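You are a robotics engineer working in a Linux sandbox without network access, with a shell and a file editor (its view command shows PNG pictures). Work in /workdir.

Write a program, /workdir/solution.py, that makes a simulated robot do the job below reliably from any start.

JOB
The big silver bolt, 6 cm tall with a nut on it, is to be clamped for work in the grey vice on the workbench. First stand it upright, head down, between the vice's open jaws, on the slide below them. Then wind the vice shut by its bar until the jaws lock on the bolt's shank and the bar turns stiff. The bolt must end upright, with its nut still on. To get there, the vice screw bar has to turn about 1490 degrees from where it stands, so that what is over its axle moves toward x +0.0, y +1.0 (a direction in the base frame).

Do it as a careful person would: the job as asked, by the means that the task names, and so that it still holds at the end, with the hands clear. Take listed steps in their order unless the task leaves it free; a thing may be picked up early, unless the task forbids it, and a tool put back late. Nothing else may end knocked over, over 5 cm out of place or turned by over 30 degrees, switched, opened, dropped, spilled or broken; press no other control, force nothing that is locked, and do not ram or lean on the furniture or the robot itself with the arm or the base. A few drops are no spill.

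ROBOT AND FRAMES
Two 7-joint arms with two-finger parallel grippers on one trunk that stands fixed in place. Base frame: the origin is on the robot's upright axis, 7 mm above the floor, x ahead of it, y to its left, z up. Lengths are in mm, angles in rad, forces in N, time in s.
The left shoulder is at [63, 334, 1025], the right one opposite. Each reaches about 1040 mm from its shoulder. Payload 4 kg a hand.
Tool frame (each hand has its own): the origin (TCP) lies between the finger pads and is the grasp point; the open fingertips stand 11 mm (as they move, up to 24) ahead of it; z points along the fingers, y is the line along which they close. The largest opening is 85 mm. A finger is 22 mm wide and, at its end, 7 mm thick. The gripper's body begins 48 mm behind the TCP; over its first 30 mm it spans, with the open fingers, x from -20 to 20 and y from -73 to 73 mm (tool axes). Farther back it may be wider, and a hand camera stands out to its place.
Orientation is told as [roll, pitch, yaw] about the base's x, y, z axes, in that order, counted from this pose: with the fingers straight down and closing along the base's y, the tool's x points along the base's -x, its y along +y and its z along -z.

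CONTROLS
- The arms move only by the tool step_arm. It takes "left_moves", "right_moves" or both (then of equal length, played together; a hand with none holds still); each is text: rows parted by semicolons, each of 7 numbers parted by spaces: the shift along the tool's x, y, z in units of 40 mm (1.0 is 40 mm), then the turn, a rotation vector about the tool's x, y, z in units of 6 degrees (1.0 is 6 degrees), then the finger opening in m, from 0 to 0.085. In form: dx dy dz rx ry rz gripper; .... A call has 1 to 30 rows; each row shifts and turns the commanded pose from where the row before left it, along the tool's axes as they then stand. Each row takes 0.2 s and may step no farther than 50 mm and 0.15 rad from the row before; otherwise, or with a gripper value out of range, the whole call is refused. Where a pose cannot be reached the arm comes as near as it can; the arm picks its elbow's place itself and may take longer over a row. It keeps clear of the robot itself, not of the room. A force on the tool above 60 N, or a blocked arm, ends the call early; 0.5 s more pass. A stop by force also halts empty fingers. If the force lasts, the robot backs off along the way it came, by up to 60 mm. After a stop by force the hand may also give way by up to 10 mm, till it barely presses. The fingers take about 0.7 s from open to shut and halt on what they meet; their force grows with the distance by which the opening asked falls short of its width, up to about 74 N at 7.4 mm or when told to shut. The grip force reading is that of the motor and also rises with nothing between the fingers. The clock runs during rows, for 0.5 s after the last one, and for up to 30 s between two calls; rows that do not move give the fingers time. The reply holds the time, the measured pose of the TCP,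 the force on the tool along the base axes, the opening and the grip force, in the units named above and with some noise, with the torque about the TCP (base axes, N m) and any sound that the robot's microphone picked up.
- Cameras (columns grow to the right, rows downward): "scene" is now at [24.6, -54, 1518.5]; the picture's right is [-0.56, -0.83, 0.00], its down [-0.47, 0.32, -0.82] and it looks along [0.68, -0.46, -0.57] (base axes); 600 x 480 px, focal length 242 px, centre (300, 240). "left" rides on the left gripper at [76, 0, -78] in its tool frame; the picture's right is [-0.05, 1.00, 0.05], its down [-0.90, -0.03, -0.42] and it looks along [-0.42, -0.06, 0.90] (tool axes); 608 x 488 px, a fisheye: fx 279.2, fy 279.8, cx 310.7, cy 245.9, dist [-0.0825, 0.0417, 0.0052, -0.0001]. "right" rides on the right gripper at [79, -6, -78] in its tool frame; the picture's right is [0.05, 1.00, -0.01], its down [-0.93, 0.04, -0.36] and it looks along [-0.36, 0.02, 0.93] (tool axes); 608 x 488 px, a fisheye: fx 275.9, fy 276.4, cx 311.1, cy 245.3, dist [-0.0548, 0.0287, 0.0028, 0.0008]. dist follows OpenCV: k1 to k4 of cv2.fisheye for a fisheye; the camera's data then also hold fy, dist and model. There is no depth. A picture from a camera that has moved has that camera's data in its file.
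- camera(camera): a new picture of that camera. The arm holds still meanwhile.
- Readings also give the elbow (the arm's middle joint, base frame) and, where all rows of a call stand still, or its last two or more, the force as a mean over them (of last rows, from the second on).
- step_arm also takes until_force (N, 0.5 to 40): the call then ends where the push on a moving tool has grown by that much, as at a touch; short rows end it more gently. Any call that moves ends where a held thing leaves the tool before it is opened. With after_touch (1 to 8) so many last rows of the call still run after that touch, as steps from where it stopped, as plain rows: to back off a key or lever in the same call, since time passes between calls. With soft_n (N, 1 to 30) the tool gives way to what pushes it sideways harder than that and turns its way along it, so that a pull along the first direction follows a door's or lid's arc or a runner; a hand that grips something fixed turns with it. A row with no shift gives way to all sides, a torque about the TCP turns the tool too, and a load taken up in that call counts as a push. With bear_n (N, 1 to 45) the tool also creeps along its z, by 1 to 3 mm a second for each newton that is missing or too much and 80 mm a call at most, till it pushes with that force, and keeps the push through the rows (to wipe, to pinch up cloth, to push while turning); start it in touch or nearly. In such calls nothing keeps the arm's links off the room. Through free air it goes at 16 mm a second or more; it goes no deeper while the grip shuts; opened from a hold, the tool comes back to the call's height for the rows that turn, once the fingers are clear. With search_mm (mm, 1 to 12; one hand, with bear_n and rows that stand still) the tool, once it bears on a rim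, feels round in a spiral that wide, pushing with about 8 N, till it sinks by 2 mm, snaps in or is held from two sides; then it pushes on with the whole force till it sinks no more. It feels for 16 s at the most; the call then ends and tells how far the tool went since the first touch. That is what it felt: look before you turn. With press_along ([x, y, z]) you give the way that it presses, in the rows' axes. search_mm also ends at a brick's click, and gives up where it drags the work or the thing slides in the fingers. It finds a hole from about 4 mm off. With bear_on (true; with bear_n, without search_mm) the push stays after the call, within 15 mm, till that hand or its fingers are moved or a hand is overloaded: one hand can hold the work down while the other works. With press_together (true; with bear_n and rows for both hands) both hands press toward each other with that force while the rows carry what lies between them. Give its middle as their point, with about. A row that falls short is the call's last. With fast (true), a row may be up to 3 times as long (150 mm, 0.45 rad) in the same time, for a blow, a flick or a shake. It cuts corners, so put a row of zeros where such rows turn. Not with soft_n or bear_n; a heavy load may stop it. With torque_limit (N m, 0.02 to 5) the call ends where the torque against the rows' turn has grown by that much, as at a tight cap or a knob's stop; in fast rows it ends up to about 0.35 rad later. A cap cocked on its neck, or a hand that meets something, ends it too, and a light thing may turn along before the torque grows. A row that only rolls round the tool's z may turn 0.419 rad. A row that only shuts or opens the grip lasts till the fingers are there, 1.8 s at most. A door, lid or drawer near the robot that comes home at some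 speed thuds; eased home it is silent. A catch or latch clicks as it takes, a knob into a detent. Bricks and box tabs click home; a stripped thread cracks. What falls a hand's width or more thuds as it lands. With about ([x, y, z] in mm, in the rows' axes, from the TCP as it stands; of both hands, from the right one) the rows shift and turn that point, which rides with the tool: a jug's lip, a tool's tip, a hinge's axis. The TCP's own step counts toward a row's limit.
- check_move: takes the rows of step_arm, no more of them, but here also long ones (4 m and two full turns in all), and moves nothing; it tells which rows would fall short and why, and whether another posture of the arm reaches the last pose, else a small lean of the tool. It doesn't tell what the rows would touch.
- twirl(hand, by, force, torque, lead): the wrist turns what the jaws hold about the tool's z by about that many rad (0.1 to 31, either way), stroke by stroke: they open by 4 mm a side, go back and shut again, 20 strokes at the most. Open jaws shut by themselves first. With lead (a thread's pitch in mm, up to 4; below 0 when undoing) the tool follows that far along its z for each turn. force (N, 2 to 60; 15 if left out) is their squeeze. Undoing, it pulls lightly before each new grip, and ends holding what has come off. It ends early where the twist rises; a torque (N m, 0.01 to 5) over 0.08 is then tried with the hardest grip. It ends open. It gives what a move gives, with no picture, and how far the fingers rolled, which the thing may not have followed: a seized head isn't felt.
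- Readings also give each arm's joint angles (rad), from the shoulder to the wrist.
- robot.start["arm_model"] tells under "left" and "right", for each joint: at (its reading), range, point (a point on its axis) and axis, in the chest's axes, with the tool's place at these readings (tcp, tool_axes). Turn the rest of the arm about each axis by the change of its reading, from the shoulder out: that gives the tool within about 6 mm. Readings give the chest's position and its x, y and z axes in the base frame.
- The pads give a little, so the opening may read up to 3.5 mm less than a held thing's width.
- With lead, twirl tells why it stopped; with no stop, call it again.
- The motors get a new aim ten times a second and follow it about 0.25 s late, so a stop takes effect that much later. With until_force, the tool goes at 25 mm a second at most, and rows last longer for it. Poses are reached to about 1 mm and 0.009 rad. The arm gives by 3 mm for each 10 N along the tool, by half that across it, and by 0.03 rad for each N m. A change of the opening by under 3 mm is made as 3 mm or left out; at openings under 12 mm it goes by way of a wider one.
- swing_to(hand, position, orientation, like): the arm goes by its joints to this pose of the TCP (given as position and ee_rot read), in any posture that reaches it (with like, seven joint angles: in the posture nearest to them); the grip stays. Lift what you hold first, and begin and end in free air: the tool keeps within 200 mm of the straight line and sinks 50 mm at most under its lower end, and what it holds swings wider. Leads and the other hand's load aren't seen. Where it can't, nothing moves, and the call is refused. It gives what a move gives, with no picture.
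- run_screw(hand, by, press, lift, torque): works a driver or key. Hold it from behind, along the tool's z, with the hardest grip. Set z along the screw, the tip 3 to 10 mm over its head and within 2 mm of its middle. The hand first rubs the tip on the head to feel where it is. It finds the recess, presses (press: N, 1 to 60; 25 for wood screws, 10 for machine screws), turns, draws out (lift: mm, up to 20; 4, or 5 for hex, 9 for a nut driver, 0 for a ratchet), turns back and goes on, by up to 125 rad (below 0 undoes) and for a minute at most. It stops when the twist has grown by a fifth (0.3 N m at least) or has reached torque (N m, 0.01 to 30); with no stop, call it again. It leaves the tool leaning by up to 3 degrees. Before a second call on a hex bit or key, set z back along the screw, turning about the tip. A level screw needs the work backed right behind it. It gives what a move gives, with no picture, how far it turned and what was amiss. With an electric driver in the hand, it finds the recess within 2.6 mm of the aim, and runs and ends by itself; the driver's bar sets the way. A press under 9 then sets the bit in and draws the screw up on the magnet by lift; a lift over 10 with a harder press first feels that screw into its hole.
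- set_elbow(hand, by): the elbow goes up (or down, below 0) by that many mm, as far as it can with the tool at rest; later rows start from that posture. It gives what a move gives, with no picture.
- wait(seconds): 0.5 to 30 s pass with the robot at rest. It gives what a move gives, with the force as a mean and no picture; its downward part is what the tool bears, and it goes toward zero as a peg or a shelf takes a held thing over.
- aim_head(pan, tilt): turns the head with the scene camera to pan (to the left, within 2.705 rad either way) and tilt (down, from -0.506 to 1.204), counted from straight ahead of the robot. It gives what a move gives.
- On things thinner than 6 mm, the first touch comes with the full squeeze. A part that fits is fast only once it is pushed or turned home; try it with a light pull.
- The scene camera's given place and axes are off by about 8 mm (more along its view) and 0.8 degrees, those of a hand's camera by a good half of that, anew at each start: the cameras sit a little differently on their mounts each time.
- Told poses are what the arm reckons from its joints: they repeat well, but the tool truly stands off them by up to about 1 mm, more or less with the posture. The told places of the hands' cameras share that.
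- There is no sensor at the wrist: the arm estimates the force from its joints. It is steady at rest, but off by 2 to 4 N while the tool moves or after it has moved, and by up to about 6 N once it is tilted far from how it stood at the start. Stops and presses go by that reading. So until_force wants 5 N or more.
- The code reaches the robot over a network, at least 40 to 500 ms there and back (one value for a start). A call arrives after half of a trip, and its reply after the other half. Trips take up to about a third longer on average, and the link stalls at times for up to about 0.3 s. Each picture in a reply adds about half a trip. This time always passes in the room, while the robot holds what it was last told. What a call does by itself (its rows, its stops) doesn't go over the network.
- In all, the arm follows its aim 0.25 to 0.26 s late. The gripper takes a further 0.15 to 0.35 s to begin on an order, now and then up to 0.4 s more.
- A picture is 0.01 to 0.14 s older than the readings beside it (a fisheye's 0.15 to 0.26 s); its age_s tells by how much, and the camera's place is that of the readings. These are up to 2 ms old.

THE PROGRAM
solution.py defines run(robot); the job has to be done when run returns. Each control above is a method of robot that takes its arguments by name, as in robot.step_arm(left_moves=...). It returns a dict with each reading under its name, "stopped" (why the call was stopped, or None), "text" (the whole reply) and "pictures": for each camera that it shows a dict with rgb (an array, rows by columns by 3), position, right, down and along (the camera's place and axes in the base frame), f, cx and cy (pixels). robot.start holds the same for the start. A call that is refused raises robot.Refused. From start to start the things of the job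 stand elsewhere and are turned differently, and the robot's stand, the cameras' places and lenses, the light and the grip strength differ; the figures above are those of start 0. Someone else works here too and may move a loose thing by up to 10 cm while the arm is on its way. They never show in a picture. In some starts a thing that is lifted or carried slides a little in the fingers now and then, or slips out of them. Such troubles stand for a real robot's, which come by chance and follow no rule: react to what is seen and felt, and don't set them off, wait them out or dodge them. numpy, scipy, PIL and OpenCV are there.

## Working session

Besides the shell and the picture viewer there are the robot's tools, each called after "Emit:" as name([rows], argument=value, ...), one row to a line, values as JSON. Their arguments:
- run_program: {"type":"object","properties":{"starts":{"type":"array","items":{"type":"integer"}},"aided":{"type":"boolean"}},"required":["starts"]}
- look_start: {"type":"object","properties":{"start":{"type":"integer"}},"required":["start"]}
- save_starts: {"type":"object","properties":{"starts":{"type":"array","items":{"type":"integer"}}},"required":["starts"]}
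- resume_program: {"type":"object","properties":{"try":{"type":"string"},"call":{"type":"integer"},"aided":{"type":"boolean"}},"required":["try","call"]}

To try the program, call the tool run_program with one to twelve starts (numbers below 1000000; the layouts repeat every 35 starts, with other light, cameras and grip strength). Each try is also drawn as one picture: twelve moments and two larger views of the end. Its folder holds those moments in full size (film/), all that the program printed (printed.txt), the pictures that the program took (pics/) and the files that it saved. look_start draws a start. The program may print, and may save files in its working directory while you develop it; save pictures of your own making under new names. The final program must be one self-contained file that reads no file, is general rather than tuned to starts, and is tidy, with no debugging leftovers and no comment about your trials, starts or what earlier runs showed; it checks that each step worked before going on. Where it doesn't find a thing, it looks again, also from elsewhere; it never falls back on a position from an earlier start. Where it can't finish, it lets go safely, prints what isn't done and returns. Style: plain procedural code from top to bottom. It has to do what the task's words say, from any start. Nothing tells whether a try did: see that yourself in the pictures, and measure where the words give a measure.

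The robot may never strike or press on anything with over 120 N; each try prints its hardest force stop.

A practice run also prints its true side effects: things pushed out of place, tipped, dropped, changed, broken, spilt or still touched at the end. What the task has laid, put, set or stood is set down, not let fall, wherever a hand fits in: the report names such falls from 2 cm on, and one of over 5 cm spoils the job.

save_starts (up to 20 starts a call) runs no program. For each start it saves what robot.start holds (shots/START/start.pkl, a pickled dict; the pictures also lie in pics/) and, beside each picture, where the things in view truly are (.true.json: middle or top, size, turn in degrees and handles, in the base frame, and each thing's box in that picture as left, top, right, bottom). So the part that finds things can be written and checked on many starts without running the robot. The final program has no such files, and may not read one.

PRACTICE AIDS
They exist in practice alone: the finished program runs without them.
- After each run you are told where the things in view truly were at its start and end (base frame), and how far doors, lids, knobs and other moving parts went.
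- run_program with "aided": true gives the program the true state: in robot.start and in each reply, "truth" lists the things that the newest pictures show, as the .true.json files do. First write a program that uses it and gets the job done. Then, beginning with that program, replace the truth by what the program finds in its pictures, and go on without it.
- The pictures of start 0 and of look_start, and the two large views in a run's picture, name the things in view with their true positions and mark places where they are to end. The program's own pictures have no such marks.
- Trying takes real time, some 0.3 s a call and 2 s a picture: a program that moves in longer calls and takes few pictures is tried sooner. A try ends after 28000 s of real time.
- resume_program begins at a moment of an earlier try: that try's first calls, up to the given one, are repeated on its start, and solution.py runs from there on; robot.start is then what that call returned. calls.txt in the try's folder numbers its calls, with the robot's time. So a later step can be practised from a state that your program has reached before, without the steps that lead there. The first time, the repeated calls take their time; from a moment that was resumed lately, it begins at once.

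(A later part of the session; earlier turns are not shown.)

View /workdir/runs/008_start14/film.png

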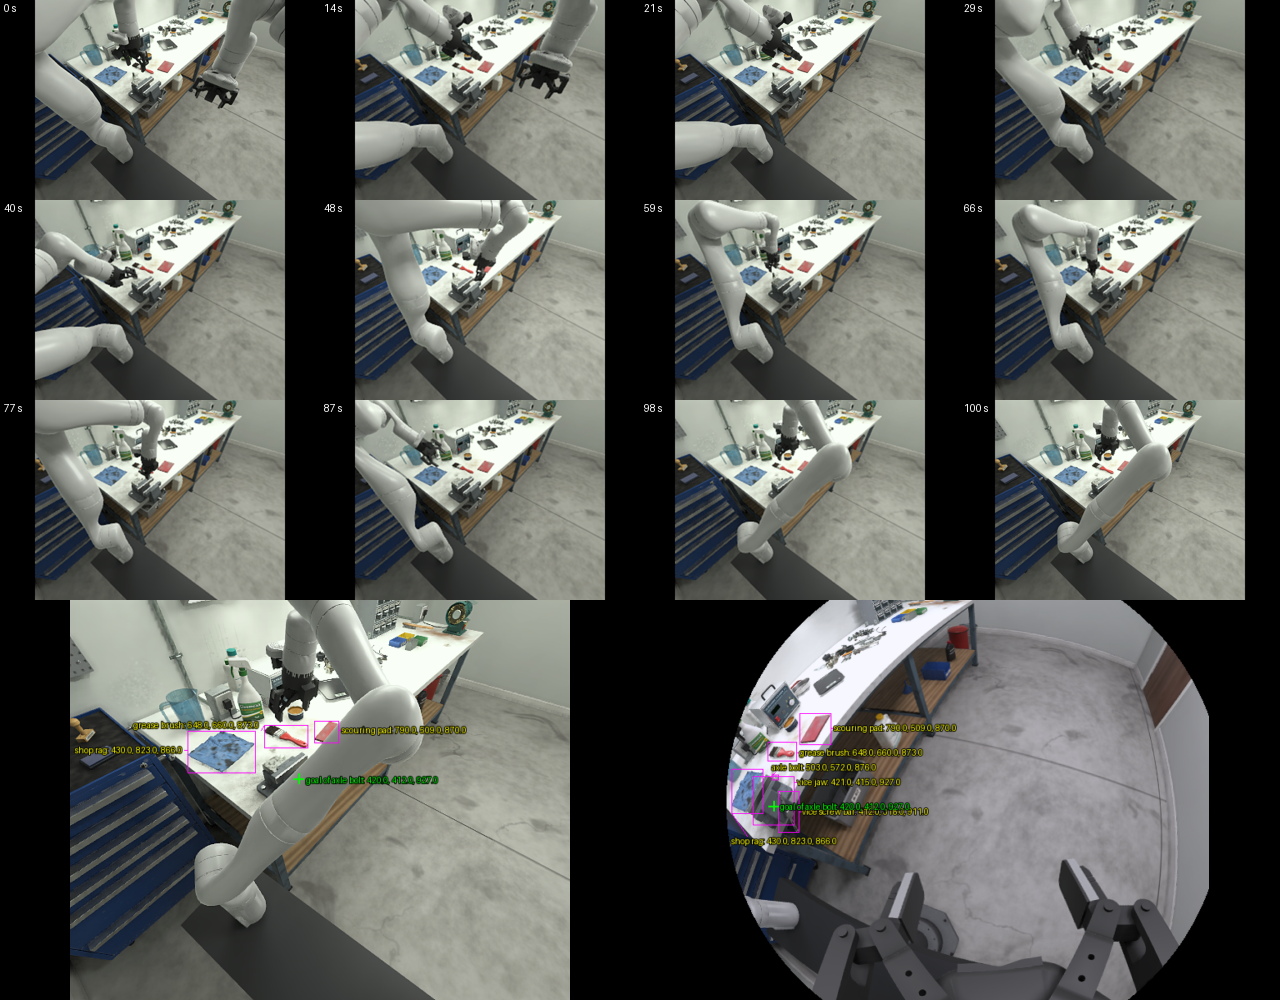

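```bash
cd /workdir && ls && for f in src/*.py; do echo "=== $f"; cat $f; done
```

```text
cal4.pkl
dev.py
geo.py
lib0.py
mont.py
pics
runs
shots
show.py
solution.py
src
start0
summ.py
t1.py
t2.py
t3.py
t4.py
t5.py
t6.py
v
=== src/10_base.py
import math
from types import SimpleNamespace

import cv2
import numpy as np
from scipy import ndimage
from scipy.optimize import least_squares
from scipy.spatial.transform import Rotation

HANDS = ("left", "right")
UP = np.array([0.0, 0.0, 1.0])
FINGERS_DOWN = np.diag([-1.0, 1.0, -1.0])
WIDE_OPEN = 85.0


# ---------------------------------------------------------------- geometry

def unit(v):
    v = np.asarray(v, float)
    return v / np.maximum(np.linalg.norm(v, axis=-1, keepdims=True), 1e-9)


def turn(axis, angle):
    return Rotation.from_rotvec(unit(axis) * angle).as_matrix()


def angle_between(a, b):
    return math.acos(np.clip((np.trace(a.T @ b) - 1) / 2, -1, 1))


def bearing(v):
    return math.atan2(v[1], v[0])


def tool_axes(heading, lean, roll=0.0):
    """Fingers down, leaned toward a heading; with no roll the camera is on the upper, far side."""
    return turn(UP, heading) @ turn([0, 1, 0], -lean) @ np.diag([1.0, -1.0, -1.0]) @ turn(UP, roll)


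=== src/15_shapes.py
# ---------------------------------------------------------------- shapes

# The vice's frame: origin on the slide's top under the middle of the fixed jaw's face,
# x along the screw and away from the bar, z up.
BENCH_Z = -62.0
JAW_TOP = 61.5
SCREW_Z = -16.0
BAR_X = -76.0           # from the moving jaw's face
BAR_REACH = 76.0
SCREW_LEAD = 6.0
BOLT_HEIGHT = 60.0
SHANK = 16.0
FINGERTIP = 24.0        # ahead of the TCP, with the fingers nearly shut
PAD_HALF = 11.0


def vice_axes(vice):
    return turn(UP, vice.yaw)


def from_vice(vice, points):
    return vice.origin + np.asarray(points, float) @ vice_axes(vice).T


def to_vice(vice, points):
    return (np.asarray(points, float) - vice.origin) @ vice_axes(vice)


def vice_blocks(gap):
    """The vice and the bench top as boxes (low corner, high corner) in the vice's frame."""
    fixed = [[[0, -70, 36], [26, 70, JAW_TOP]], [[8, -35, -50], [35, 35, JAW_TOP]], [[8, -35, -50], [108, 35, 31]],
             [[-12, -82, BENCH_Z], [108, 82, -50]], [[-gap - 8, -20, -32], [146 - gap, 20, 0]],
             [[-13, -2000, -100], [800, 170, BENCH_Z]]]
    moving = [[[-26, -70, 36], [0, 70, JAW_TOP]], [[-34, -35, -34], [-8, 35, JAW_TOP]],
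              [[-46, -35, -34], [-8, 35, 42]], [[-58, -35, -34], [-8, 35, 22]]]
    return np.vstack([fixed, np.array(moving) - [gap, 0, 0]])


def hand_points(opening):
    """Points that fill out the fingers, gripper, camera and wrist, in the tool frame."""
    half = opening / 2
    parts = [(-11, 11, half + 7, 18, 24), (-11, 11, half + 13, -14, 17), (-14, 14, half + 30, -30, -16),
             (-15, 15, half / 2 + 48, -50, -38), (-20, 20, half / 4 + 61, -90, -58), (-38, 38, 38, -150, -98),
             (-44, 44, 44, -260, -160), (-44, 44, 44, -350, -290), (55, 98, 20, -115, -76), (40, 82, 46, -200, -142)]
    return np.array([[x, y, z] for x0, x1, y1, z0, z1 in parts for x in np.linspace(x0, x1, 3)
                     for y in np.linspace(-y1, y1, 5) for z in np.linspace(z0, z1, 3)])


def clearance(points, blocks):
    """Least distance from the points (last axis but one) to the boxes."""
    outside = np.maximum(blocks[:, 0] - points[..., None, :], points[..., None, :] - blocks[:, 1])
    return np.linalg.norm(np.maximum(outside, 0), axis=-1).min((-1, -2))


=== src/20_arm.py
# ---------------------------------------------------------------- arm kinematics

def forward(job, hand, joints):
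    """TCP, tool axes, and each joint's point and axis in the base frame, for rows of joint angles."""
    model = job.robot.start["arm_model"][hand]
    rot = np.tile(np.array(job.now["chest axes"], float).T, (len(joints), 1, 1))
    shift = np.tile(np.array(job.now["chest position"], float), (len(joints), 1))
    points, axes = [], []
    for point, axis, change in zip(np.array(model["point"]), unit(model["axis"]), (joints - model["at"]).T):
        points.append(shift + rot @ point)
        axes.append(rot @ axis)
        rot = rot @ Rotation.from_rotvec(change[:, None] * axis).as_matrix()
        shift = points[-1] - rot @ point
    return shift + rot @ model["tcp"], rot @ np.array(model["tool_axes"]).T, np.stack(points, 1), np.stack(axes, 1)


def shoulder(job, hand):
    return forward(job, hand, np.zeros((1, 7)))[2][0, 1]


def postures(job, hand, places, axes):
    """Elbow-up joint angles for many poses, and for each the room (rad) left to limits and singular postures."""
    axes = np.asarray(axes, float)
    shape = np.broadcast_shapes(np.shape(places)[:-1], axes.shape[:-2])
    places = np.broadcast_to(places, shape + (3,)).reshape(-1, 3)
    axes = np.broadcast_to(axes, shape + (3, 3)).reshape(-1, 3, 3)
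    joints = np.tile([0.0, 0.6, 0.0, 1.4, 0.0, 1.0, 0.0], (len(places), 1))
    tcp, _, points, joint_axes = forward(job, hand, joints[:1])
    wrists = places - np.linalg.norm(tcp - points[0, 5]) * axes[:, :, 2] - points[0, 1]
    joints[:, 0] = (np.arctan2(wrists[:, 1], wrists[:, 0]) - bearing(tcp[0] - points[0, 1])) * joint_axes[0, 0, 2]
    for _ in range(25):
        tcp, rot, points, joint_axes = forward(job, hand, joints)
        miss = np.hstack([(places - tcp) / 300, Rotation.from_matrix(axes @ rot.transpose(0, 2, 1)).as_rotvec()])
        effect = np.concatenate([np.cross(joint_axes, tcp[:, None] - points) / 300, joint_axes], 2)
        effect[:, 2] = 0
        step = np.linalg.solve(effect @ effect.transpose(0, 2, 1) + 1e-3 * np.eye(7), effect @ miss[..., None])[..., 0]
        joints += step / np.maximum(1, np.abs(step).max(1, keepdims=True) / 0.4)
    low, high = np.array(job.robot.start["arm_model"][hand]["range"]).T
    low[3], low[5] = low[3] + 0.2, 0.15
    room = np.minimum(joints - low, high - joints).min(1)
    room[np.linalg.norm(miss, axis=1) > 0.005] = -1
    return joints.reshape(shape + (7,)), room.reshape(shape)


# ---------------------------------------------------------------- moving

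def measured_pose(job, hand):
    rot = Rotation.from_euler("xyz", job.now[hand + "_ee_rot"]).as_matrix()
    return np.array(job.now[hand + "_position"], float), rot @ FINGERS_DOWN


def take_reply(job, hand, reply, place, axes):
    """Keep the newest readings and the commanded pose. True if the hand is where it was sent."""
    job.now = reply
    here, rot = measured_pose(job, hand)
    arrived = not reply["stopped"] and np.linalg.norm(here - place) < 4 and angle_between(rot, axes) < 0.04
    job.aim[hand] = (np.array(place, float), axes) if arrived else (here, rot)
    return arrived


def follow(job, hand, poses, step=35.0, spin=0.12, **stops):
    """Move along straight lines through the poses. False if the hand was stopped or fell short."""
    place, axes = job.aim[hand]
    rows, ends = [], []
    for goal, goal_axes in poses:
        shift, twist = goal - place, Rotation.from_matrix(axes.T @ goal_axes).as_rotvec()
        count = max(1, math.ceil(np.linalg.norm(shift) / step), math.ceil(np.linalg.norm(twist) / spin))
        for _ in range(count):
            row = [*(axes.T @ shift / count / 40), *(np.degrees(twist) / count / 6), job.grip[hand] / 1000]
            rows.append(" ".join(f"{v:.5f}" for v in row))
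            place, axes = place + shift / count, axes @ Rotation.from_rotvec(twist / count).as_matrix()
            ends.append((place, axes))
    arrived = False
    for first in range(0, len(rows), 30):
        reply = job.robot.step_arm(**{hand + "_moves": "; ".join(rows[first:first + 30])}, **stops)
        arrived = take_reply(job, hand, reply, *ends[first:first + 30][-1])
        if not arrived:
            break
    return arrived


def move(job, hand, place, axes=None, **options):
    return follow(job, hand, [(place, job.aim[hand][1] if axes is None else axes)], **options)


def set_grip(job, hand, opening):
    job.grip[hand] = opening
    follow(job, hand, [job.aim[hand]] * 4)
    return job.now[hand + "_opening"]


def swing(job, hand, place, axes):
    """Go through free air to a pose, ending with the elbow up. False if that can't be done."""
    like = postures(job, hand, place, axes)[0]
    angles = Rotation.from_matrix(axes @ FINGERS_DOWN).as_euler("xyz")
    try:
        reply = job.robot.swing_to(hand=hand, position=[float(v) for v in place], orientation=angles.tolist(),
                                   like=like.tolist())
    except job.robot.Refused as why:
        print("refused", why)  #DBG
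        return False
    return take_reply(job, hand, reply, place, axes)


=== src/50_plan.py
# ---------------------------------------------------------------- choosing poses

JOINT_ROOM = 0.12


def rest_pose(job, hand):
    side = np.sign(shoulder(job, hand)[1])
    return shoulder(job, hand) + [320, 0, 215], tool_axes(-0.3 * side, 0.8)


def viewpoints(job, hand, vice, target, distance, count):
    """Reachable poses, as unlike each other as can be, whose camera looks at the target from that far."""
    heading = bearing(target - shoulder(job, hand))
    axes = np.array([tool_axes(heading + side, lean, roll) for side in np.linspace(-1.2, 1.2, 9)
                     for lean in np.linspace(0.1, 1.1, 6) for roll in (-0.8, 0, 0.8)])
    sight = axes @ unit([-0.26, 0, 0.97])
    places = target - axes @ job.lens[hand] - distance * sight
    body = to_vice(vice, places[:, None] + hand_points(WIDE_OPEN) @ axes.transpose(0, 2, 1))
    good = (postures(job, hand, places, axes)[1] > 2 * JOINT_ROOM) & (body[..., 2].min(1) > JAW_TOP + 40)
    options = sorted(np.flatnonzero(good), key=lambda i: sight[i, 2] + 0.1 * abs(axes[i, 2, 1]))
    chosen = options[:1]
    while 0 < len(chosen) < min(count, len(options)):
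        chosen.append(max(options, key=lambda i: min(
            angle_between(axes[i], axes[j]) + 1.5 * np.linalg.norm(sight[i] - sight[j]) for j in chosen)))
    chosen.sort(key=lambda i: bearing(turn(UP, math.pi / 2 - heading) @ axes[i, :, 1]))
    return [(places[i], axes[i]) for i in chosen]


def grip_offset(heading, lean):
    """From the standing bolt's top to the TCP: as deep a grip as lets the leaning fingers into the vice's gap."""
    width, sin, cos = 30.0, math.sin(lean), math.cos(lean)
    tan = max(sin / cos, 1e-3)
    corner_depth = min(30.0, (width - 2 * PAD_HALF * cos) / tan)
    corner_ahead = (corner_depth * tan - 2 * PAD_HALF * cos) / 2
    corner = turn(UP, heading) @ [corner_ahead, 0, JAW_TOP - BOLT_HEIGHT - corner_depth]
    return corner - tool_axes(heading, lean) @ [-PAD_HALF, 0, FINGERTIP]


def grasp_poses(vice, top, heading, lean):
    """The poses high over the standing bolt, just short of it, around it and just lifted."""
    place, axes = top + grip_offset(heading, lean), tool_axes(heading, lean)
    high = place + UP * (vice.origin[2] + JAW_TOP + 14 + BOLT_HEIGHT - top[2])
    return [(high, tool_axes(heading, lean + 0.14)), (place - 50 * axes[:, 2], axes), (place, axes),
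            (place + 20 * UP, axes)]


def least_room(job, hand, pose_lists):
    places = np.array([[place for place, _ in poses] for poses in pose_lists])
    axes = np.array([[axes for _, axes in poses] for poses in pose_lists])
    return postures(job, hand, places, axes)[1].min(1)


def swept_points(vice, poses, opening):
    return to_vice(vice, np.vstack([place + hand_points(opening) @ axes.T for place, axes in poses]))


def plan_grasp(job, vice, top):
    """The hand, heading and lean that can both take the standing bolt and stand it in the vice."""
    blocks, options = vice_blocks(vice.gap), []
    seated = from_vice(vice, [-vice.gap / 2, 0, BOLT_HEIGHT])
    for hand in HANDS:
        straight = bearing(top - shoulder(job, hand))
        ways = [(straight + side, lean) for side in np.linspace(-1.5, 1.5, 13) for lean in np.radians(range(0, 57, 3))]
        picks = [grasp_poses(vice, top, *way) for way in ways]
        puts = [[(seated + grip_offset(vice.yaw, lean) + rise * UP, tool_axes(vice.yaw, lean))
                 for rise in (0, JAW_TOP + 14)] for _, lean in ways]
        rooms = least_room(job, hand, [pick + put for pick, put in zip(picks, puts)])
        for (heading, lean), pick, room in zip(ways, picks, rooms):
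            if room > JOINT_ROOM:
                body = swept_points(vice, pick[:3], 50)
                clear = clearance(body, blocks)
                if clear > 8:
                    cost = abs(lean - 0.15) + 0.1 * abs(math.remainder(heading - vice.yaw, math.tau)) \
                        - 0.6 * min(room, 0.35) - min(clear, 25) / 60
                    options.append((cost, hand, heading, lean, room, clear))
    return min(options) if options else None


def stroke_poses(vice, lean, begin):
    """One half turn with shut fingers: the way down beside the bar, and the arc that sweeps it over the top."""
    axes = tool_axes(vice.yaw, lean)
    angles = np.radians(np.linspace(begin, 103, 24))
    ahead = np.interp(angles, [0, 1.2], [16 * math.tan(lean), 0])
    arc = np.column_stack([BAR_X - vice.gap + ahead, BAR_REACH * np.sin(angles) - 20,
                           SCREW_Z + BAR_REACH * np.cos(angles) - 16])
    beside = arc[0] - [0, 9, 0]
    tips = [[beside[0], beside[1], JAW_TOP + 25], beside, *arc]
    poses = [(tip - FINGERTIP * axes[:, 2], axes) for tip in from_vice(vice, tips)]
    return poses[:2], poses[2:]


def plan_strokes(job, vice, favourite):
    """The hand and lean for winding that leave the joints the most room."""
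    options = []
    for hand in HANDS:
        for lean in np.radians([15, 20, 25, 30, 35]):
            poses = [pose for gap in (vice.gap, SHANK - 3) for part in
                     stroke_poses(SimpleNamespace(**{**vars(vice), "gap": gap}), lean, -90) for pose in part]
            room = least_room(job, hand, [poses])[0]
            if room > 0.02:
                options.append((0.5 * abs(lean - 0.35) - min(room, 0.3) - 0.1 * (hand == favourite), hand, lean, room,
                                clearance(swept_points(vice, poses[:26], 0), vice_blocks(vice.gap))))
    return min(options) if options else None


=== src/x_aided.py
import pickle
NOWIND=True
def thing(st,n):
    for a in st['truth']:
        if a['name']==n: return a
def run(robot):
    log=[]
    import sys; out=sys.stdout; sys.stdout=open('out.txt','w'); np.set_printoptions(suppress=True)
    try: work(robot,log)
    finally: sys.stdout.close(); sys.stdout=out; pickle.dump(log,open('log.pkl','wb'))
def work(robot,log):
    job=SimpleNamespace(robot=robot,now=robot.start,aim={},grip={h:85. for h in HANDS},lens={})
    for h in HANDS:
        job.aim[h]=measured_pose(job,h); job.lens[h]=(robot.start['pictures'][h]['position']-job.aim[h][0])@job.aim[h][1]
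    T={t['name']:t for t in robot.start['truth']}
    def pic(c,tag):
        job.now=robot.wait(seconds=.5)
        r=robot.camera(camera=c); log.append(dict(pic=dict(r['pictures'][c]),cam=c,truth=r['truth'],tag=tag,now={k:v for k,v in job.now.items() if k!='pictures'}))
        T.update({t['name']:t for t in r['truth']})
    def st(tag,h,ok=True):
        b=T['axle bolt']; p,R=measured_pose(job,h)
        print(tag,h,ok,job.now['clock'],np.round(to_vice(vice,p),1),job.now[h+'_joint angles'],job.now[h+'_wrist_force'],job.now[h+'_opening'],'bolt',np.round(to_vice(vice,b['centre'])),np.round((b['centre']-p)@R),b['tilt'],'bar',T['vice screw bar']['now'],[x[:70] for x in job.now['text'].split('\n') if not x.startswith(('left','right','chest','head','clock'))])
    bar=T['vice screw bar']; vice=SimpleNamespace(origin=np.zeros(3),yaw=bearing(bar['axis']),gap=40.)
    vice.origin=from_vice(vice,[116,0,16])+bar['handles'][0]
    for h in HANDS: move(job,h,job.aim[h][0]*[1,1,0]+1190*UP)
    for h in sorted(HANDS,key=lambda h:-job.aim[h][0][1]*shoulder(job,h)[1]): st('rest',h,swing(job,h,*rest_pose(job,h)))
    for c in ('scene','left','right'): pic(c,'over')
    top=lambda: np.array(T['axle bolt']['centre'])+30*UP
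    _,h,heading,lean,*_=plan_grasp(job,vice,top())
    for v in viewpoints(job,h,vice,from_vice(vice,[10,0,40]),260,5): ok=follow(job,h,[v]); pic(h,'survey'); st('survey',h,ok)
    for k in range(3):
        t0=top(); _,h2,heading,lean,*_=plan_grasp(job,vice,t0)
        if h2!=h: follow(job,h,[rest_pose(job,h)]); h=h2
        print('lean',np.degrees(lean))
        high,short,around,lifted=grasp_poses(vice,t0,heading,lean)
        ok=follow(job,h,[high]); pic(h,'high'); st('high',h,ok)
        if np.linalg.norm(top()-t0)>2: print('MOVED'); continue
        job.grip[h]=50
        ok=follow(job,h,[short]); pic(h,'short'); st('short',h,ok)
        if np.linalg.norm(top()-t0)>2: print('MOVED'); follow(job,h,[high]); continue
        ok=follow(job,h,[around],until_force=10); pic(h,'around'); st('around',h,ok)
        if np.linalg.norm(top()-t0)>2: print('MOVED'); follow(job,h,[short,high]); continue
        break
    set_grip(job,h,0); pic(h,'held'); st('held',h)
    ok=follow(job,h,[lifted,high],step=20); pic(h,'lifted'); st('lifted',h,ok)
    seat=from_vice(vice,[-vice.gap/2,0,BOLT_HEIGHT])+grip_offset(vice.yaw,lean); A=tool_axes(vice.yaw,lean)
    ok=move(job,h,seat+75*UP,A,step=20); pic(h,'above'); st('above',h,ok)
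    if job.now[h+'_opening']<8:
        print('DROPPED'); set_grip(job,h,85)
        for v in viewpoints(job,h,vice,from_vice(vice,[100,-80,0]),300,3): ok=follow(job,h,[v]); pic(h,'lost'); st('lost',h,ok)
        return
    ok=move(job,h,seat+6*UP,until_force=8); pic(h,'down'); st('down',h,ok)
    if ok: ok=move(job,h,seat-6*UP,step=1.5,until_force=6); pic(h,'seated'); st('seated',h,ok)
    set_grip(job,h,40)
    ok=follow(job,h,[(seat+45*UP,A)],step=15); pic(h,'released'); st('released',h,ok)
    if NOWIND: move(job,h,seat+75*UP); return
    _,h2,lean,*_=plan_strokes(job,vice,h)
    if h2!=h: follow(job,h,[(seat+75*UP,A),rest_pose(job,h)]); h=h2
    job.grip[h]=0
    for k in range(12):
        down,arc=stroke_poses(vice,lean,-90 if k==0 else -66)
        follow(job,h,down)
        ok=follow(job,h,arc,until_force=15); st('stroke',h,ok)
        p=to_vice(vice,job.aim[h][0]);  z=to_vice(vice,down[0][0])[2]
        follow(job,h,[(from_vice(vice,q),down[0][1]) for q in ([p[0],p[1]-3,p[2]+10],[p[0],p[1]-3,z],[p[0],0,z])]); pic(h,'wind'); st('wind',h)
        if not ok: break
        vice.gap-=3
    job.grip[h]=85
    for v in viewpoints(job,h,vice,from_vice(vice,[-10,0,60]),220,2): ok=follow(job,h,[v]); pic(h,'final'); st('final',h,ok)
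    print('END')
=== src/x_probe.py
import pickle
def thing(st,n):
    for a in st['truth']:
        if a['name']==n: return a
def run(robot):
    job=SimpleNamespace(robot=robot,now=robot.start,aim={},grip={h:85. for h in HANDS})
    for h in HANDS: job.aim[h]=measured_pose(job,h)
    log=[]
    def pic(c):
        r=robot.camera(camera=c); log.append(dict(r,now={k:v for k,v in job.now.items() if k!='pictures'}))
    def st(h,ok): print(h,ok,job.now['clock'],job.now[h+'_position'],job.now[h+'_joint angles'],np.round(postures(job,h,*job.aim[h])[0],2),job.now[h+'_elbow'])
    for h in HANDS: st(h,move(job,h,job.aim[h][0]*[1,1,0]+1200*UP))
    for h,s in zip(HANDS,(1,-1)): st(h,swing(job,h,np.array([400,300*s,1230.]),tool_axes(-s*.3,.8)))
    for c in ('scene','left','right'): pic(c)
    st('right',move(job,'right',np.array([500,-80,1200.]),tool_axes(1.3,1.2)))
    c=log[-1]['pictures']['right']
    p,R=job.aim['right']; tgt=p+R@[50,0,110]
    st('left',move(job,'left',tgt+[0,30,0],tool_axes(-1.6,0.2)))
    for g in (85,40,22,15,0):
        print(set_grip(job,'left',g)); pic('right'); pic('left')
    st('left',move(job,'left',tgt+[0,30,0],tool_axes(-1.6,0.2,-1.57))); job.now=robot.wait(seconds=.5); pic('right');pic('scene')
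    pickle.dump(log,open('log.pkl','wb'))
```

```bash
cd /workdir && cat geo.py lib0.py show.py mont.py t4.py; nproc; free -g
```

```text
import numpy as np, cv2, pickle, json, glob
from scipy.spatial.transform import Rotation as Rot
from scipy.optimize import least_squares
from lib0 import unit, UP, R0, thing
def axes(c): return np.column_stack([c['right'],c['down'],c['along']])
def project(c,P):
    q=(np.asarray(P,float)-c['position'])@axes(c)
    if 'dist' not in c: return q[...,:2]/q[...,2:]*c['f']+[c['cx'],c['cy']]
    r=np.maximum(np.hypot(q[...,0],q[...,1]),1e-9); t=np.arctan2(r,q[...,2]); k=c['dist']; t2=t*t
    d=t*(1+t2*(k[0]+t2*(k[1]+t2*(k[2]+t2*k[3]))))/r
    return np.stack([q[...,0]*d*c['f']+c['cx'],q[...,1]*d*c['fy']+c['cy']],-1)
def rays_cam(c,uv):
    uv=np.asarray(uv,float); x=(uv[...,0]-c['cx'])/c['f']; y=(uv[...,1]-c['cy'])/c.get('fy',c['f'])
    if 'dist' not in c:
        v=np.stack([x,y,x*0+1],-1); return v/np.linalg.norm(v,axis=-1,keepdims=True)
    d=np.maximum(np.hypot(x,y),1e-9); T=np.linspace(0,1.7,2000); k=c['dist']; t2=T*T
    t=np.interp(d,T*(1+t2*(k[0]+t2*(k[1]+t2*(k[2]+t2*k[3])))),T)
    return np.stack([x/d*np.sin(t),y/d*np.sin(t),np.cos(t)],-1)
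def rays(c,uv): return rays_cam(c,uv)@axes(c).T
def corrected(c,m):
    A=axes(c); B=A@Rot.from_rotvec(m[3:6]).as_matrix()
    return dict(c,position=c['position']+A@m[:3],right=B[:,0],down=B[:,1],along=B[:,2])
def tri(cs,uvs):
    A=np.zeros((3,3));b=np.zeros(3)
    for c,uv in zip(cs,uvs):
        d=unit(rays(c,uv));M=np.eye(3)-np.outer(d,d);A+=M;b+=M@c['position']
    P=np.linalg.solve(A,b)
    return P,[np.round(project(c,P)-uv,1) for c,uv in zip(cs,uvs)]
def handeye(ps,verbose=True,extra=False):
    sift=cv2.SIFT_create(contrastThreshold=0.02)
    F=[]
    for p in ps:
        g=cv2.cvtColor(p['rgb'],cv2.COLOR_RGB2GRAY)
        k,d=sift.detectAndCompute(g,None); F.append((np.array([a.pt for a in k])-0.25,d))
    M=[]
    for i in range(len(ps)):
        for j in range(i):
            if np.linalg.norm(ps[i]['position']-ps[j]['position'])<25: continue
            for a,b in cv2.BFMatcher().knnMatch(F[i][1],F[j][1],k=2):
                if a.distance<0.7*b.distance:
                    u,v=F[i][0][a.queryIdx],F[j][0][a.trainIdx]
                    if np.linalg.norm(u-v)>3: M.append((i,j,*u,*v))
    M=np.array(M);I=M[:,0].astype(int);J=M[:,1].astype(int)
    A=np.array([axes(p) for p in ps]);C=np.array([p['position'] for p in ps])
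    def res(m):
        c=ps[0] if not extra else dict(ps[0],f=ps[0]['f']*(1+m[6]),fy=ps[0]['fy']*(1+m[6]),cx=ps[0]['cx']+m[7],cy=ps[0]['cy']+m[8])
        ra=rays_cam(c,M[:,2:4]);rb=rays_cam(c,M[:,4:6])
        B=A@Rot.from_rotvec(m[3:6]).as_matrix();D=C+A@m[:3]
        a=np.einsum('nij,nj->ni',B[I],ra);b=np.einsum('nij,nj->ni',B[J],rb);t=D[I]-D[J];t/=np.linalg.norm(t,axis=1)[:,None]
        na=np.cross(t,a);nb=np.cross(t,b)
        return 279*(na*b).sum(1)/np.sqrt((na**2).sum(1)+(nb**2).sum(1))
    m=np.zeros(9 if extra else 6)
    for s in (4,1,.4):
        r=least_squares(res,m,loss='cauchy',f_scale=s,x_scale=[1,1,1,.003,.003,.003,.003,1,1][:len(m)]);m=r.x
    if verbose: print(len(M),'matches; mount',np.round(m[:3],2),np.round(np.degrees(m[3:6]),2),np.round(m[6:],4),'med res',np.median(abs(res(m*0))).round(2),np.median(abs(res(m))).round(2))
    handeye.last=(M,res(m))
    return m
import numpy as np, cv2, pickle, math
from scipy.spatial.transform import Rotation as Rot
R0=np.diag([-1.,1,-1]); UP=np.array([0,0,1.])
def unit(v): v=np.asarray(v,float); return v/np.linalg.norm(v)
def pose(st,h): return np.array(st[h+'_position'],float), Rot.from_euler('xyz',st[h+'_ee_rot']).as_matrix()@R0
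def rows_between(p,R,q,S,grip,step=40.,turn=0.13):
    rv=Rot.from_matrix(R.T@S).as_rotvec()
    n=max(1,math.ceil(np.linalg.norm(q-p)/step),math.ceil(np.linalg.norm(rv)/turn))
    rows=[]
    for i in range(n):
        Ri=R@Rot.from_rotvec(rv*i/n).as_matrix()
        rows.append([*(Ri.T@(q-p)/n/40),*(rv/n/np.radians(6)),grip/1000])
    return rows
def txt(rows): return '; '.join(' '.join(f'{v:.5f}' for v in r) for r in rows)
class Bot:
    def __init__(s,robot): s.r=robot; s.st=robot.start; s.log=[]
    def go(s,h,q,S,grip,step=40.,turn=0.13,**kw):
        p,R=pose(s.st,h)
        rows=rows_between(p,R,np.array(q,float),S,grip,step,turn)
        for i in range(0,len(rows),30):
            s.st=s.r.step_arm(**{h+'_moves':txt(rows[i:i+30])},**kw)
            if s.st['stopped']: print('stopped',s.st['stopped']); break
        p,R=pose(s.st,h)
        print('go',h,np.round(q,1),'err',np.round(p-q,1),round(np.linalg.norm(Rot.from_matrix(R.T@S).as_rotvec()),3),s.st[h+'_joint angles'],list(s.st['pictures']))
        return s.st
    def pic(s,c):
        r=s.r.camera(camera=c); s.log.append(dict(r)); return r['pictures'][c]
def frame(z,x):
    z=unit(z); x=unit(np.asarray(x)-z*np.dot(z,x)); return np.column_stack([x,np.cross(z,x),z])
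def thing(st,n):
    t=st['truth']
    if isinstance(t,dict): t=t['things']
    for a in t:
        if a['name']==n: return a
import sys,pickle,glob,cv2
from mont import mont
ims=[];lab=[]
for a in sys.argv[3:]:
    d,tags=a.split(':'); L=pickle.load(open(f'runs/{d}/log.pkl','rb'))
    for i,l in enumerate(L):
        if l['tag'] in tags.split(',') or str(i) in tags.split(','): ims.append(l['pic']['rgb'][...,::-1].copy());lab.append(f"{d} {i} {l['tag']}")
mont(ims,'v/a.png',int(sys.argv[1]),float(sys.argv[2]),lab)
import sys,cv2,numpy as np
def mont(files,out,cols=3,scale=1.0,labels=None):
    ims=[]
    for i,f in enumerate(files):
        im=cv2.imread(f) if isinstance(f,str) else f
        im=cv2.resize(im,(int(608*scale),int(488*scale)),interpolation=cv2.INTER_AREA)
        cv2.putText(im,labels[i] if labels else (f[-30:] if isinstance(f,str) else str(i)),(5,18),0,0.5,(0,255,255),1)
        ims.append(im)
    while len(ims)%cols: ims.append(ims[0]*0)
    cv2.imwrite(out,np.vstack([np.hstack(ims[i:i+cols]) for i in range(0,len(ims),cols)]))
if __name__=='__main__':
    mont(sys.argv[4:],sys.argv[1],int(sys.argv[2]),float(sys.argv[3]))
from geo import *
import time
def layout(s):
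    th={}
    for f in sorted(glob.glob(f'shots/{s}/pics/*.true.json')):
        for t in json.load(open(f))['things']: th[t['name']]=t
    bar=th['vice screw bar'];a=unit(bar['axis']);V=np.column_stack([a,np.cross(UP,a),UP]);O=np.array(bar['handles'][0])+V@[96,0,16]
    return O,V,th
if __name__=='__main__':
  for s in range(35):
    O,V,th=layout(s)
    f=lambda n: np.round((np.array(th[n]['centre'])-O)@V)[:2].astype(int) if n in th else ''
    B=np.array(th['axle bolt']['centre'])+[0,0,30]
    out=[]
    for sg in (1,-1):
        S=np.array([60,330*sg,1025])
        def mintilt(P,d=None):
            for t in range(0,90,2):
                dd=unit((P-S)*[1,1,0]) if d is None else d
                z=dd*np.sin(np.radians(t))-UP*np.cos(np.radians(t))
                if np.linalg.norm(P-310*z-S)<722: return t
            return 99
        out.append((mintilt(B),mintilt(B+UP*60),mintilt(B+UP*140),mintilt(O+UP*135,V[:,0]),mintilt(O+UP*135)))
    print(s,O.round(),round(np.degrees(np.arctan2(V[1,0],V[0,0]))),'bolt',f('axle bolt'),'bottle',f('spray bottle'),'brush',f('grease brush'),'rag',f('shop rag'),'tilt',out)
2
               total        used        free      shared  buff/cache   available
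Mem:               3           0           3           0           0           3
Swap:              0           0           0
```

```bash
cd /workdir && for s in 0 3 5 14 15 17 1 7 20 23; do echo "== $s"; grep -E "^(lean|around|held|lifted|above|DROPPED)" runs/008_start$s/out.txt | cut -c1-330; done; cat runs/008_start0/calls.txt | cut -c1-150
```

```text
== 0
lean 9.0
around right True 56.2 [165.3 -97.9  -5.2] [-3.037, -1.199, -1.639, 0.955, -1.344, 1.623, 0.833] [-0.1, -1.0, 2.4] 50.4 bolt [167. -99. -32.] [-3.  1. 27.] 0 bar 2280.0 []
held right True 59.5 [165.1 -98.   -5. ] [-3.039, -1.199, -1.639, 0.955, -1.344, 1.623, 0.833] [-0.1, -1.3, 2.5] 14.4 bolt [167. -98. -32.] [-2.  0. 27.] 0 bar 2280.0 []
lifted right False 62.0 [165.8 -98.2  69.5] [-3.049, -1.101, -1.593, 0.911, -1.347, 1.688, 0.813] [-1.0, -0.4, 0.6] 0.0 bolt [ 165. -105.  -32.] [-23.   8.  99.] 0 bar 2280.0 []
above right True 66.1 [-21.9   0.2 131.9] [-2.55, -0.895, -1.3, 1.527, -1.028, 1.731, 1.07] [0.5, -0.8, -1.7] 0.0 bolt [ 165. -105.  -32.] [158. 105. 192.] 0 bar 2280.0 []
DROPPED
== 3
lean 9.0
around left True 60.5 [ 271.4 -122.5   -4.2] [0.269, 0.848, -0.463, 1.072, 0.522, 1.286, -1.58] [1.0, 1.0, 1.0] 50.3 bolt [ 273. -122.  -32.] [-3. -1. 28.] 0 bar 2280.0 []
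held left True 64.0 [ 271.4 -122.5   -4.2] [0.269, 0.848, -0.463, 1.072, 0.522, 1.286, -1.58] [1.2, 1.0, 1.1] 14.8 bolt [ 273. -122.  -32.] [-3. -1. 28.] 0 bar 2280.0 []
lifted left False 67.1 [ 271.2 -123.    80.3] [0.323, 0.785, -0.459, 0.922, 0.55, 1.482, -1.548] [0.3, 0.5, -0.1] 0.0 bolt [265. -77. -50.] [-32. -47. 126.] 91 bar 2280.0 []
above left True 72.6 [-21.2   0.4 131.7] [0.635, 0.414, -0.581, 1.401, 0.368, 1.459, -2.004] [1.6, 0.6, -0.2] 0.0 bolt [265. -77. -50.] [254.  78. 223.] 91 bar 2280.0 []
DROPPED
== 5
lean 39.0
around left True 53.5 [ 178.9 -116.2    8.6] [0.658, 1.098, 0.44, 0.667, -0.529, 0.759, 0.218] [0.6, -0.4, 1.0] 50.5 bolt [ 188. -115.  -32.] [-19.   0.  37.] 0 bar 2280.0 []
held left True 57.0 [ 179.  -116.3    8.5] [0.658, 1.098, 0.44, 0.667, -0.529, 0.759, 0.218] [0.8, -1.1, 1.1] 14.5 bolt [ 188. -115.  -32.] [-19.   0.  37.] 1 bar 2280.0 []
lifted left False 60.1 [ 178.9 -116.    78.1] [0.656, 1.018, 0.442, 0.656, -0.511, 0.792, 0.206] [0.3, -0.1, -0.1] 0.0 bolt [ 188. -112.  -32.] [-67.  -2.  88.] 0 bar 2280.0 []
above left True 65.0 [-27.9   0.1 146.1] [0.253, 0.592, 0.159, 1.204, -0.614, 0.845, 0.883] [-0.1, -1.4, -0.3] 0.0 bolt [ 188. -112.  -32.] [ 55. 112. 274.] 0 bar 2280.0 []
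DROPPED
== 14
lean 9.0
around left True 63.3 [212.8 -70.1  -4.4] [-0.897, 0.712, -0.677, 1.412, 0.632, 1.162, -1.496] [-0.5, 1.4, 1.2] 50.3 bolt [215. -70. -32.] [-3. -0. 28.] 0 bar 2280.0 []
held left True 67.8 [213.3 -69.9  -4.4] [-0.904, 0.712, -0.681, 1.412, 0.627, 1.159, -1.489] [0.0, 1.0, 1.1] 15.0 bolt [215. -70. -32.] [-3. -0. 27.] 0 bar 2280.0 []
lifted left False 71.7 [213.1 -69.7  99.2] [-0.862, 0.595, -0.709, 1.276, 0.634, 1.37, -1.457] [0.3, -0.5, 0.4] 0.0 bolt [147. -68. -51.] [-101.   -9.  129.] 97 bar 2280.0 []
above left True 77.1 [-21.3   0.4 131.2] [-0.826, 0.211, -0.89, 1.679, 0.333, 1.332, -1.613] [0.5, 1.9, 0.6] 0.0 bolt [147. -68. -51.] [137.  67. 207.] 97 bar 2280.0 []
DROPPED
== 15
lean 36.0
around left True 53.8 [ 253.5 -152.3    9.3] [0.358, 1.103, -0.314, 0.588, 0.579, 0.909, -0.52] [0.4, 0.1, 0.9] 50.5 bolt [ 261. -155.  -32.] [-18.   1.  38.] 0 bar 2280.0 []
held left True 57.1 [ 253.4 -152.5    9.3] [0.358, 1.101, -0.314, 0.59, 0.579, 0.909, -0.52] [0.1, -0.3, 0.9] 14.4 bolt [ 261. -154.  -32.] [-18.  -1.  38.] 1 bar 2280.0 []
lifted left True 60.5 [ 252.9 -152.4  146.4] [0.38, 0.953, -0.288, 0.555, 0.578, 0.956, -0.503] [0.8, -0.5, -1.7] 14.4 bolt [ 266. -155.  107.] [-18.  -0.  38.] 8 bar 2280.0 []
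above left False 63.0 [ 185.9 -116.7  146.8] [0.354, 0.728, -0.269, 0.984, 0.637, 0.829, -0.71] [1.7, -0.4, 0.4] 0.0 bolt [ 387. -124.  -50.] [ 15. -30. 280.] 91 bar 2280.0 []
DROPPED
== 17
lean 21.0
around left True 53.8 [  35.8 -143.8    1.6] [0.515, 1.033, 0.454, 0.63, -0.553, 1.194, 0.475] [-1.4, -0.7, 0.0] 50.5 bolt [  39. -147.  -32.] [-8.  0. 33.] 0 bar 2280.0 []
held left True 56.8 [  35.7 -143.8    1.9] [0.515, 1.033, 0.454, 0.632, -0.553, 1.194, 0.475] [-1.8, -1.0, -0.2] 14.3 bolt [  40. -147.  -32.] [-7. -0. 33.] 0 bar 2280.0 []
lifted left False 59.5 [  36.1 -144.4   70.9] [0.508, 0.969, 0.487, 0.569, -0.585, 1.269, 0.461] [-0.7, -0.6, -0.4] 0.0 bolt [  -9. -105.  -53.] [-106.   -3.   88.] 110 bar 2280.0 []
above left True 63.0 [-23.8   0.5 138.4] [0.623, 0.703, 0.717, 0.935, -0.426, 1.267, -0.042] [-0.9, -1.0, -0.3] 0.0 bolt [  -9. -105.  -53.] [-54. 105. 184.] 110 bar 2280.0 []
DROPPED
== 1
lean 9.0
around left True 52.0 [193.7 -16.2  -4.9] [0.691, 0.754, 0.422, 1.201, -0.15, 1.182, -1.171] [-1.3, -0.3, 0.8] 50.4 bolt [195. -16. -32.] [-2.  0. 27.] 0 bar 2280.0 []
held left True 55.2 [193.6 -16.2  -4.9] [0.691, 0.754, 0.422, 1.201, -0.15, 1.182, -1.171] [-1.3, -0.4, 0.8] 14.7 bolt [195. -16. -32.] [-2.  0. 27.] 0 bar 2280.0 []
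lifted left True 58.3 [194.2 -15.7 132.1] [0.768, 0.663, 0.492, 0.958, -0.019, 1.473, -1.223] [-0.8, -1.5, -0.1] 14.7 bolt [199. -16. 106.] [-3.  0. 26.] 8 bar 2280.0 []
above left True 62.2 [-21.    0.1 132.4] [1.066, 0.606, 0.429, 1.016, -0.087, 1.559, -1.553] [-1.2, -0.4, -1.7] 14.7 bolt [-20.   0. 106.] [-3. -0. 26.] 0 bar 2280.0 []
== 7
lean 42.0
around right True 50.6 [ 200.1 -126.7    9.2] [-2.611, -1.293, -1.909, 0.469, -1.374, 0.965, 0.34] [-2.1, -0.8, 0.3] 50.4 bolt [ 210. -130.  -32.] [-20.  -0.  37.] 0 bar 2280.0 []
held right True 53.9 [ 200.2 -126.8    9.1] [-2.611, -1.293, -1.909, 0.469, -1.374, 0.965, 0.34] [-1.9, -0.9, 0.3] 14.4 bolt [ 210. -130.  -32.] [-20.  -0.  37.] 0 bar 2280.0 []
lifted right True 57.2 [ 200.5 -127.   147.1] [-2.599, -1.141, -1.873, 0.471, -1.375, 0.981, 0.34] [-3.1, -1.2, -1.3] 14.4 bolt [ 215. -132.  107.] [-21.  -1.  37.] 8 bar 2280.0 []
above right True 61.8 [-28.9   0.5 146.5] [-2.176, -0.66, -1.909, 1.52, -1.321, 1.077, 1.243] [-2.5, -2.3, -1.5] 14.4 bolt [-20.   0. 105.] [-21.   0.  37.] 0 bar 2280.0 []
== 20
lean 9.0
around left True 51.8 [133.1 -45.3  -5. ] [0.852, 0.897, -0.072, 0.906, 0.065, 1.178, -0.026] [0.2, -0.8, 0.3] 50.4 bolt [135. -45. -32.] [-2. -1. 27.] 0 bar 2280.0 []
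held left True 55.1 [133.5 -45.4  -5. ] [0.85, 0.902, -0.073, 0.894, 0.061, 1.189, -0.024] [2.1, 0.7, -1.0] 14.4 bolt [135. -45. -32.] [-2. -1. 27.] 0 bar 2280.0 []
lifted left True 58.2 [134.  -45.6 132.4] [0.848, 0.728, -0.082, 0.829, 0.065, 1.286, -0.023] [0.7, -0.3, -1.7] 14.4 bolt [139. -46. 106.] [-3. -0. 27.] 8 bar 2280.0 []
above left True 61.7 [-21.5  -0.1 131.9] [0.81, 0.41, -0.063, 1.344, 0.047, 1.232, -0.154] [-1.0, -0.9, -2.6] 14.4 bolt [-20.   0. 105.] [-3. -0. 27.] 0 bar 2280.0 []
== 23
lean 9.0
around right True 62.8 [  45.1 -118.4   -4.8] [-0.51, 0.539, -0.398, 1.616, 0.37, 0.922, -0.822] [1.0, 0.2, 1.9] 50.5 bolt [  46. -119.  -32.] [-3.  0. 27.] 0 bar 2280.0 []
held right True 66.7 [  45.1 -118.3   -4.9] [-0.51, 0.539, -0.398, 1.616, 0.37, 0.922, -0.822] [1.0, 0.4, 1.9] 14.5 bolt [  46. -119.  -32.] [-3.  0. 27.] 0 bar 2280.0 []
lifted right True 70.3 [  44.8 -118.3  132.3] [-0.482, 0.339, -0.398, 1.477, 0.344, 1.136, -0.78] [0.9, 0.8, -1.6] 14.5 bolt [  49. -121.  106.] [-3. -1. 27.] 8 bar 2280.0 []
above right True 74.2 [-21.2  -0.1 132.1] [-0.625, 0.218, -0.66, 1.632, 0.143, 1.18, -0.038] [0.6, 1.2, -1.0] 14.5 bolt [-20.   0. 105.] [-3. -0. 27.] 0 bar 2280.0 []
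1 1.3 s step_arm
2 2.2 s step_arm
3 13.1 s swing_to
4 18.0 s swing_to
5 19.0 s wait
6 19.1 s camera
7 20.2 s wait
8 20.2 s camera
9 21.3 s wait
10 21.4 s camera
11 28.8 s step_arm
12 29.9 s wait
13 29.9 s camera
14 32.1 s step_arm
15 33.2 s wait
16 33.2 s camera
17 36.2 s step_arm
18 37.2 s wait
19 37.3 s camera
20 40.3 s step_arm
21 41.4 s wait
22 41.4 s camera
23 43.5 s step_arm
24 44.6 s wait
25 44.6 s camera
26 49.1 s step_arm
27 50.2 s wait
28 50.2 s camera
29 51.4 s step_arm
30 52.5 s wait
31 52.6 s camera
32 55.1 s step_arm
33 56.2 s wait
34 56.3 s camera
35 58.5 s step_arm
36 59.5 s wait
37 59.6 s camera
38 60.9 s step_arm
39 62.0 s wait
40 62.0 s camera
41 65.0 s step_arm
42 66.1 s wait
43 66.1 s camera
44 68.5 s step_arm
45 71.7 s step_arm
46 72.8 s wait
47 72.8 s camera
48 76.4 s step_arm
49 77.5 s wait
50 77.5 s camera
51 80.5 s step_arm
52 81.6 s wait
53 81.6 s camera
```

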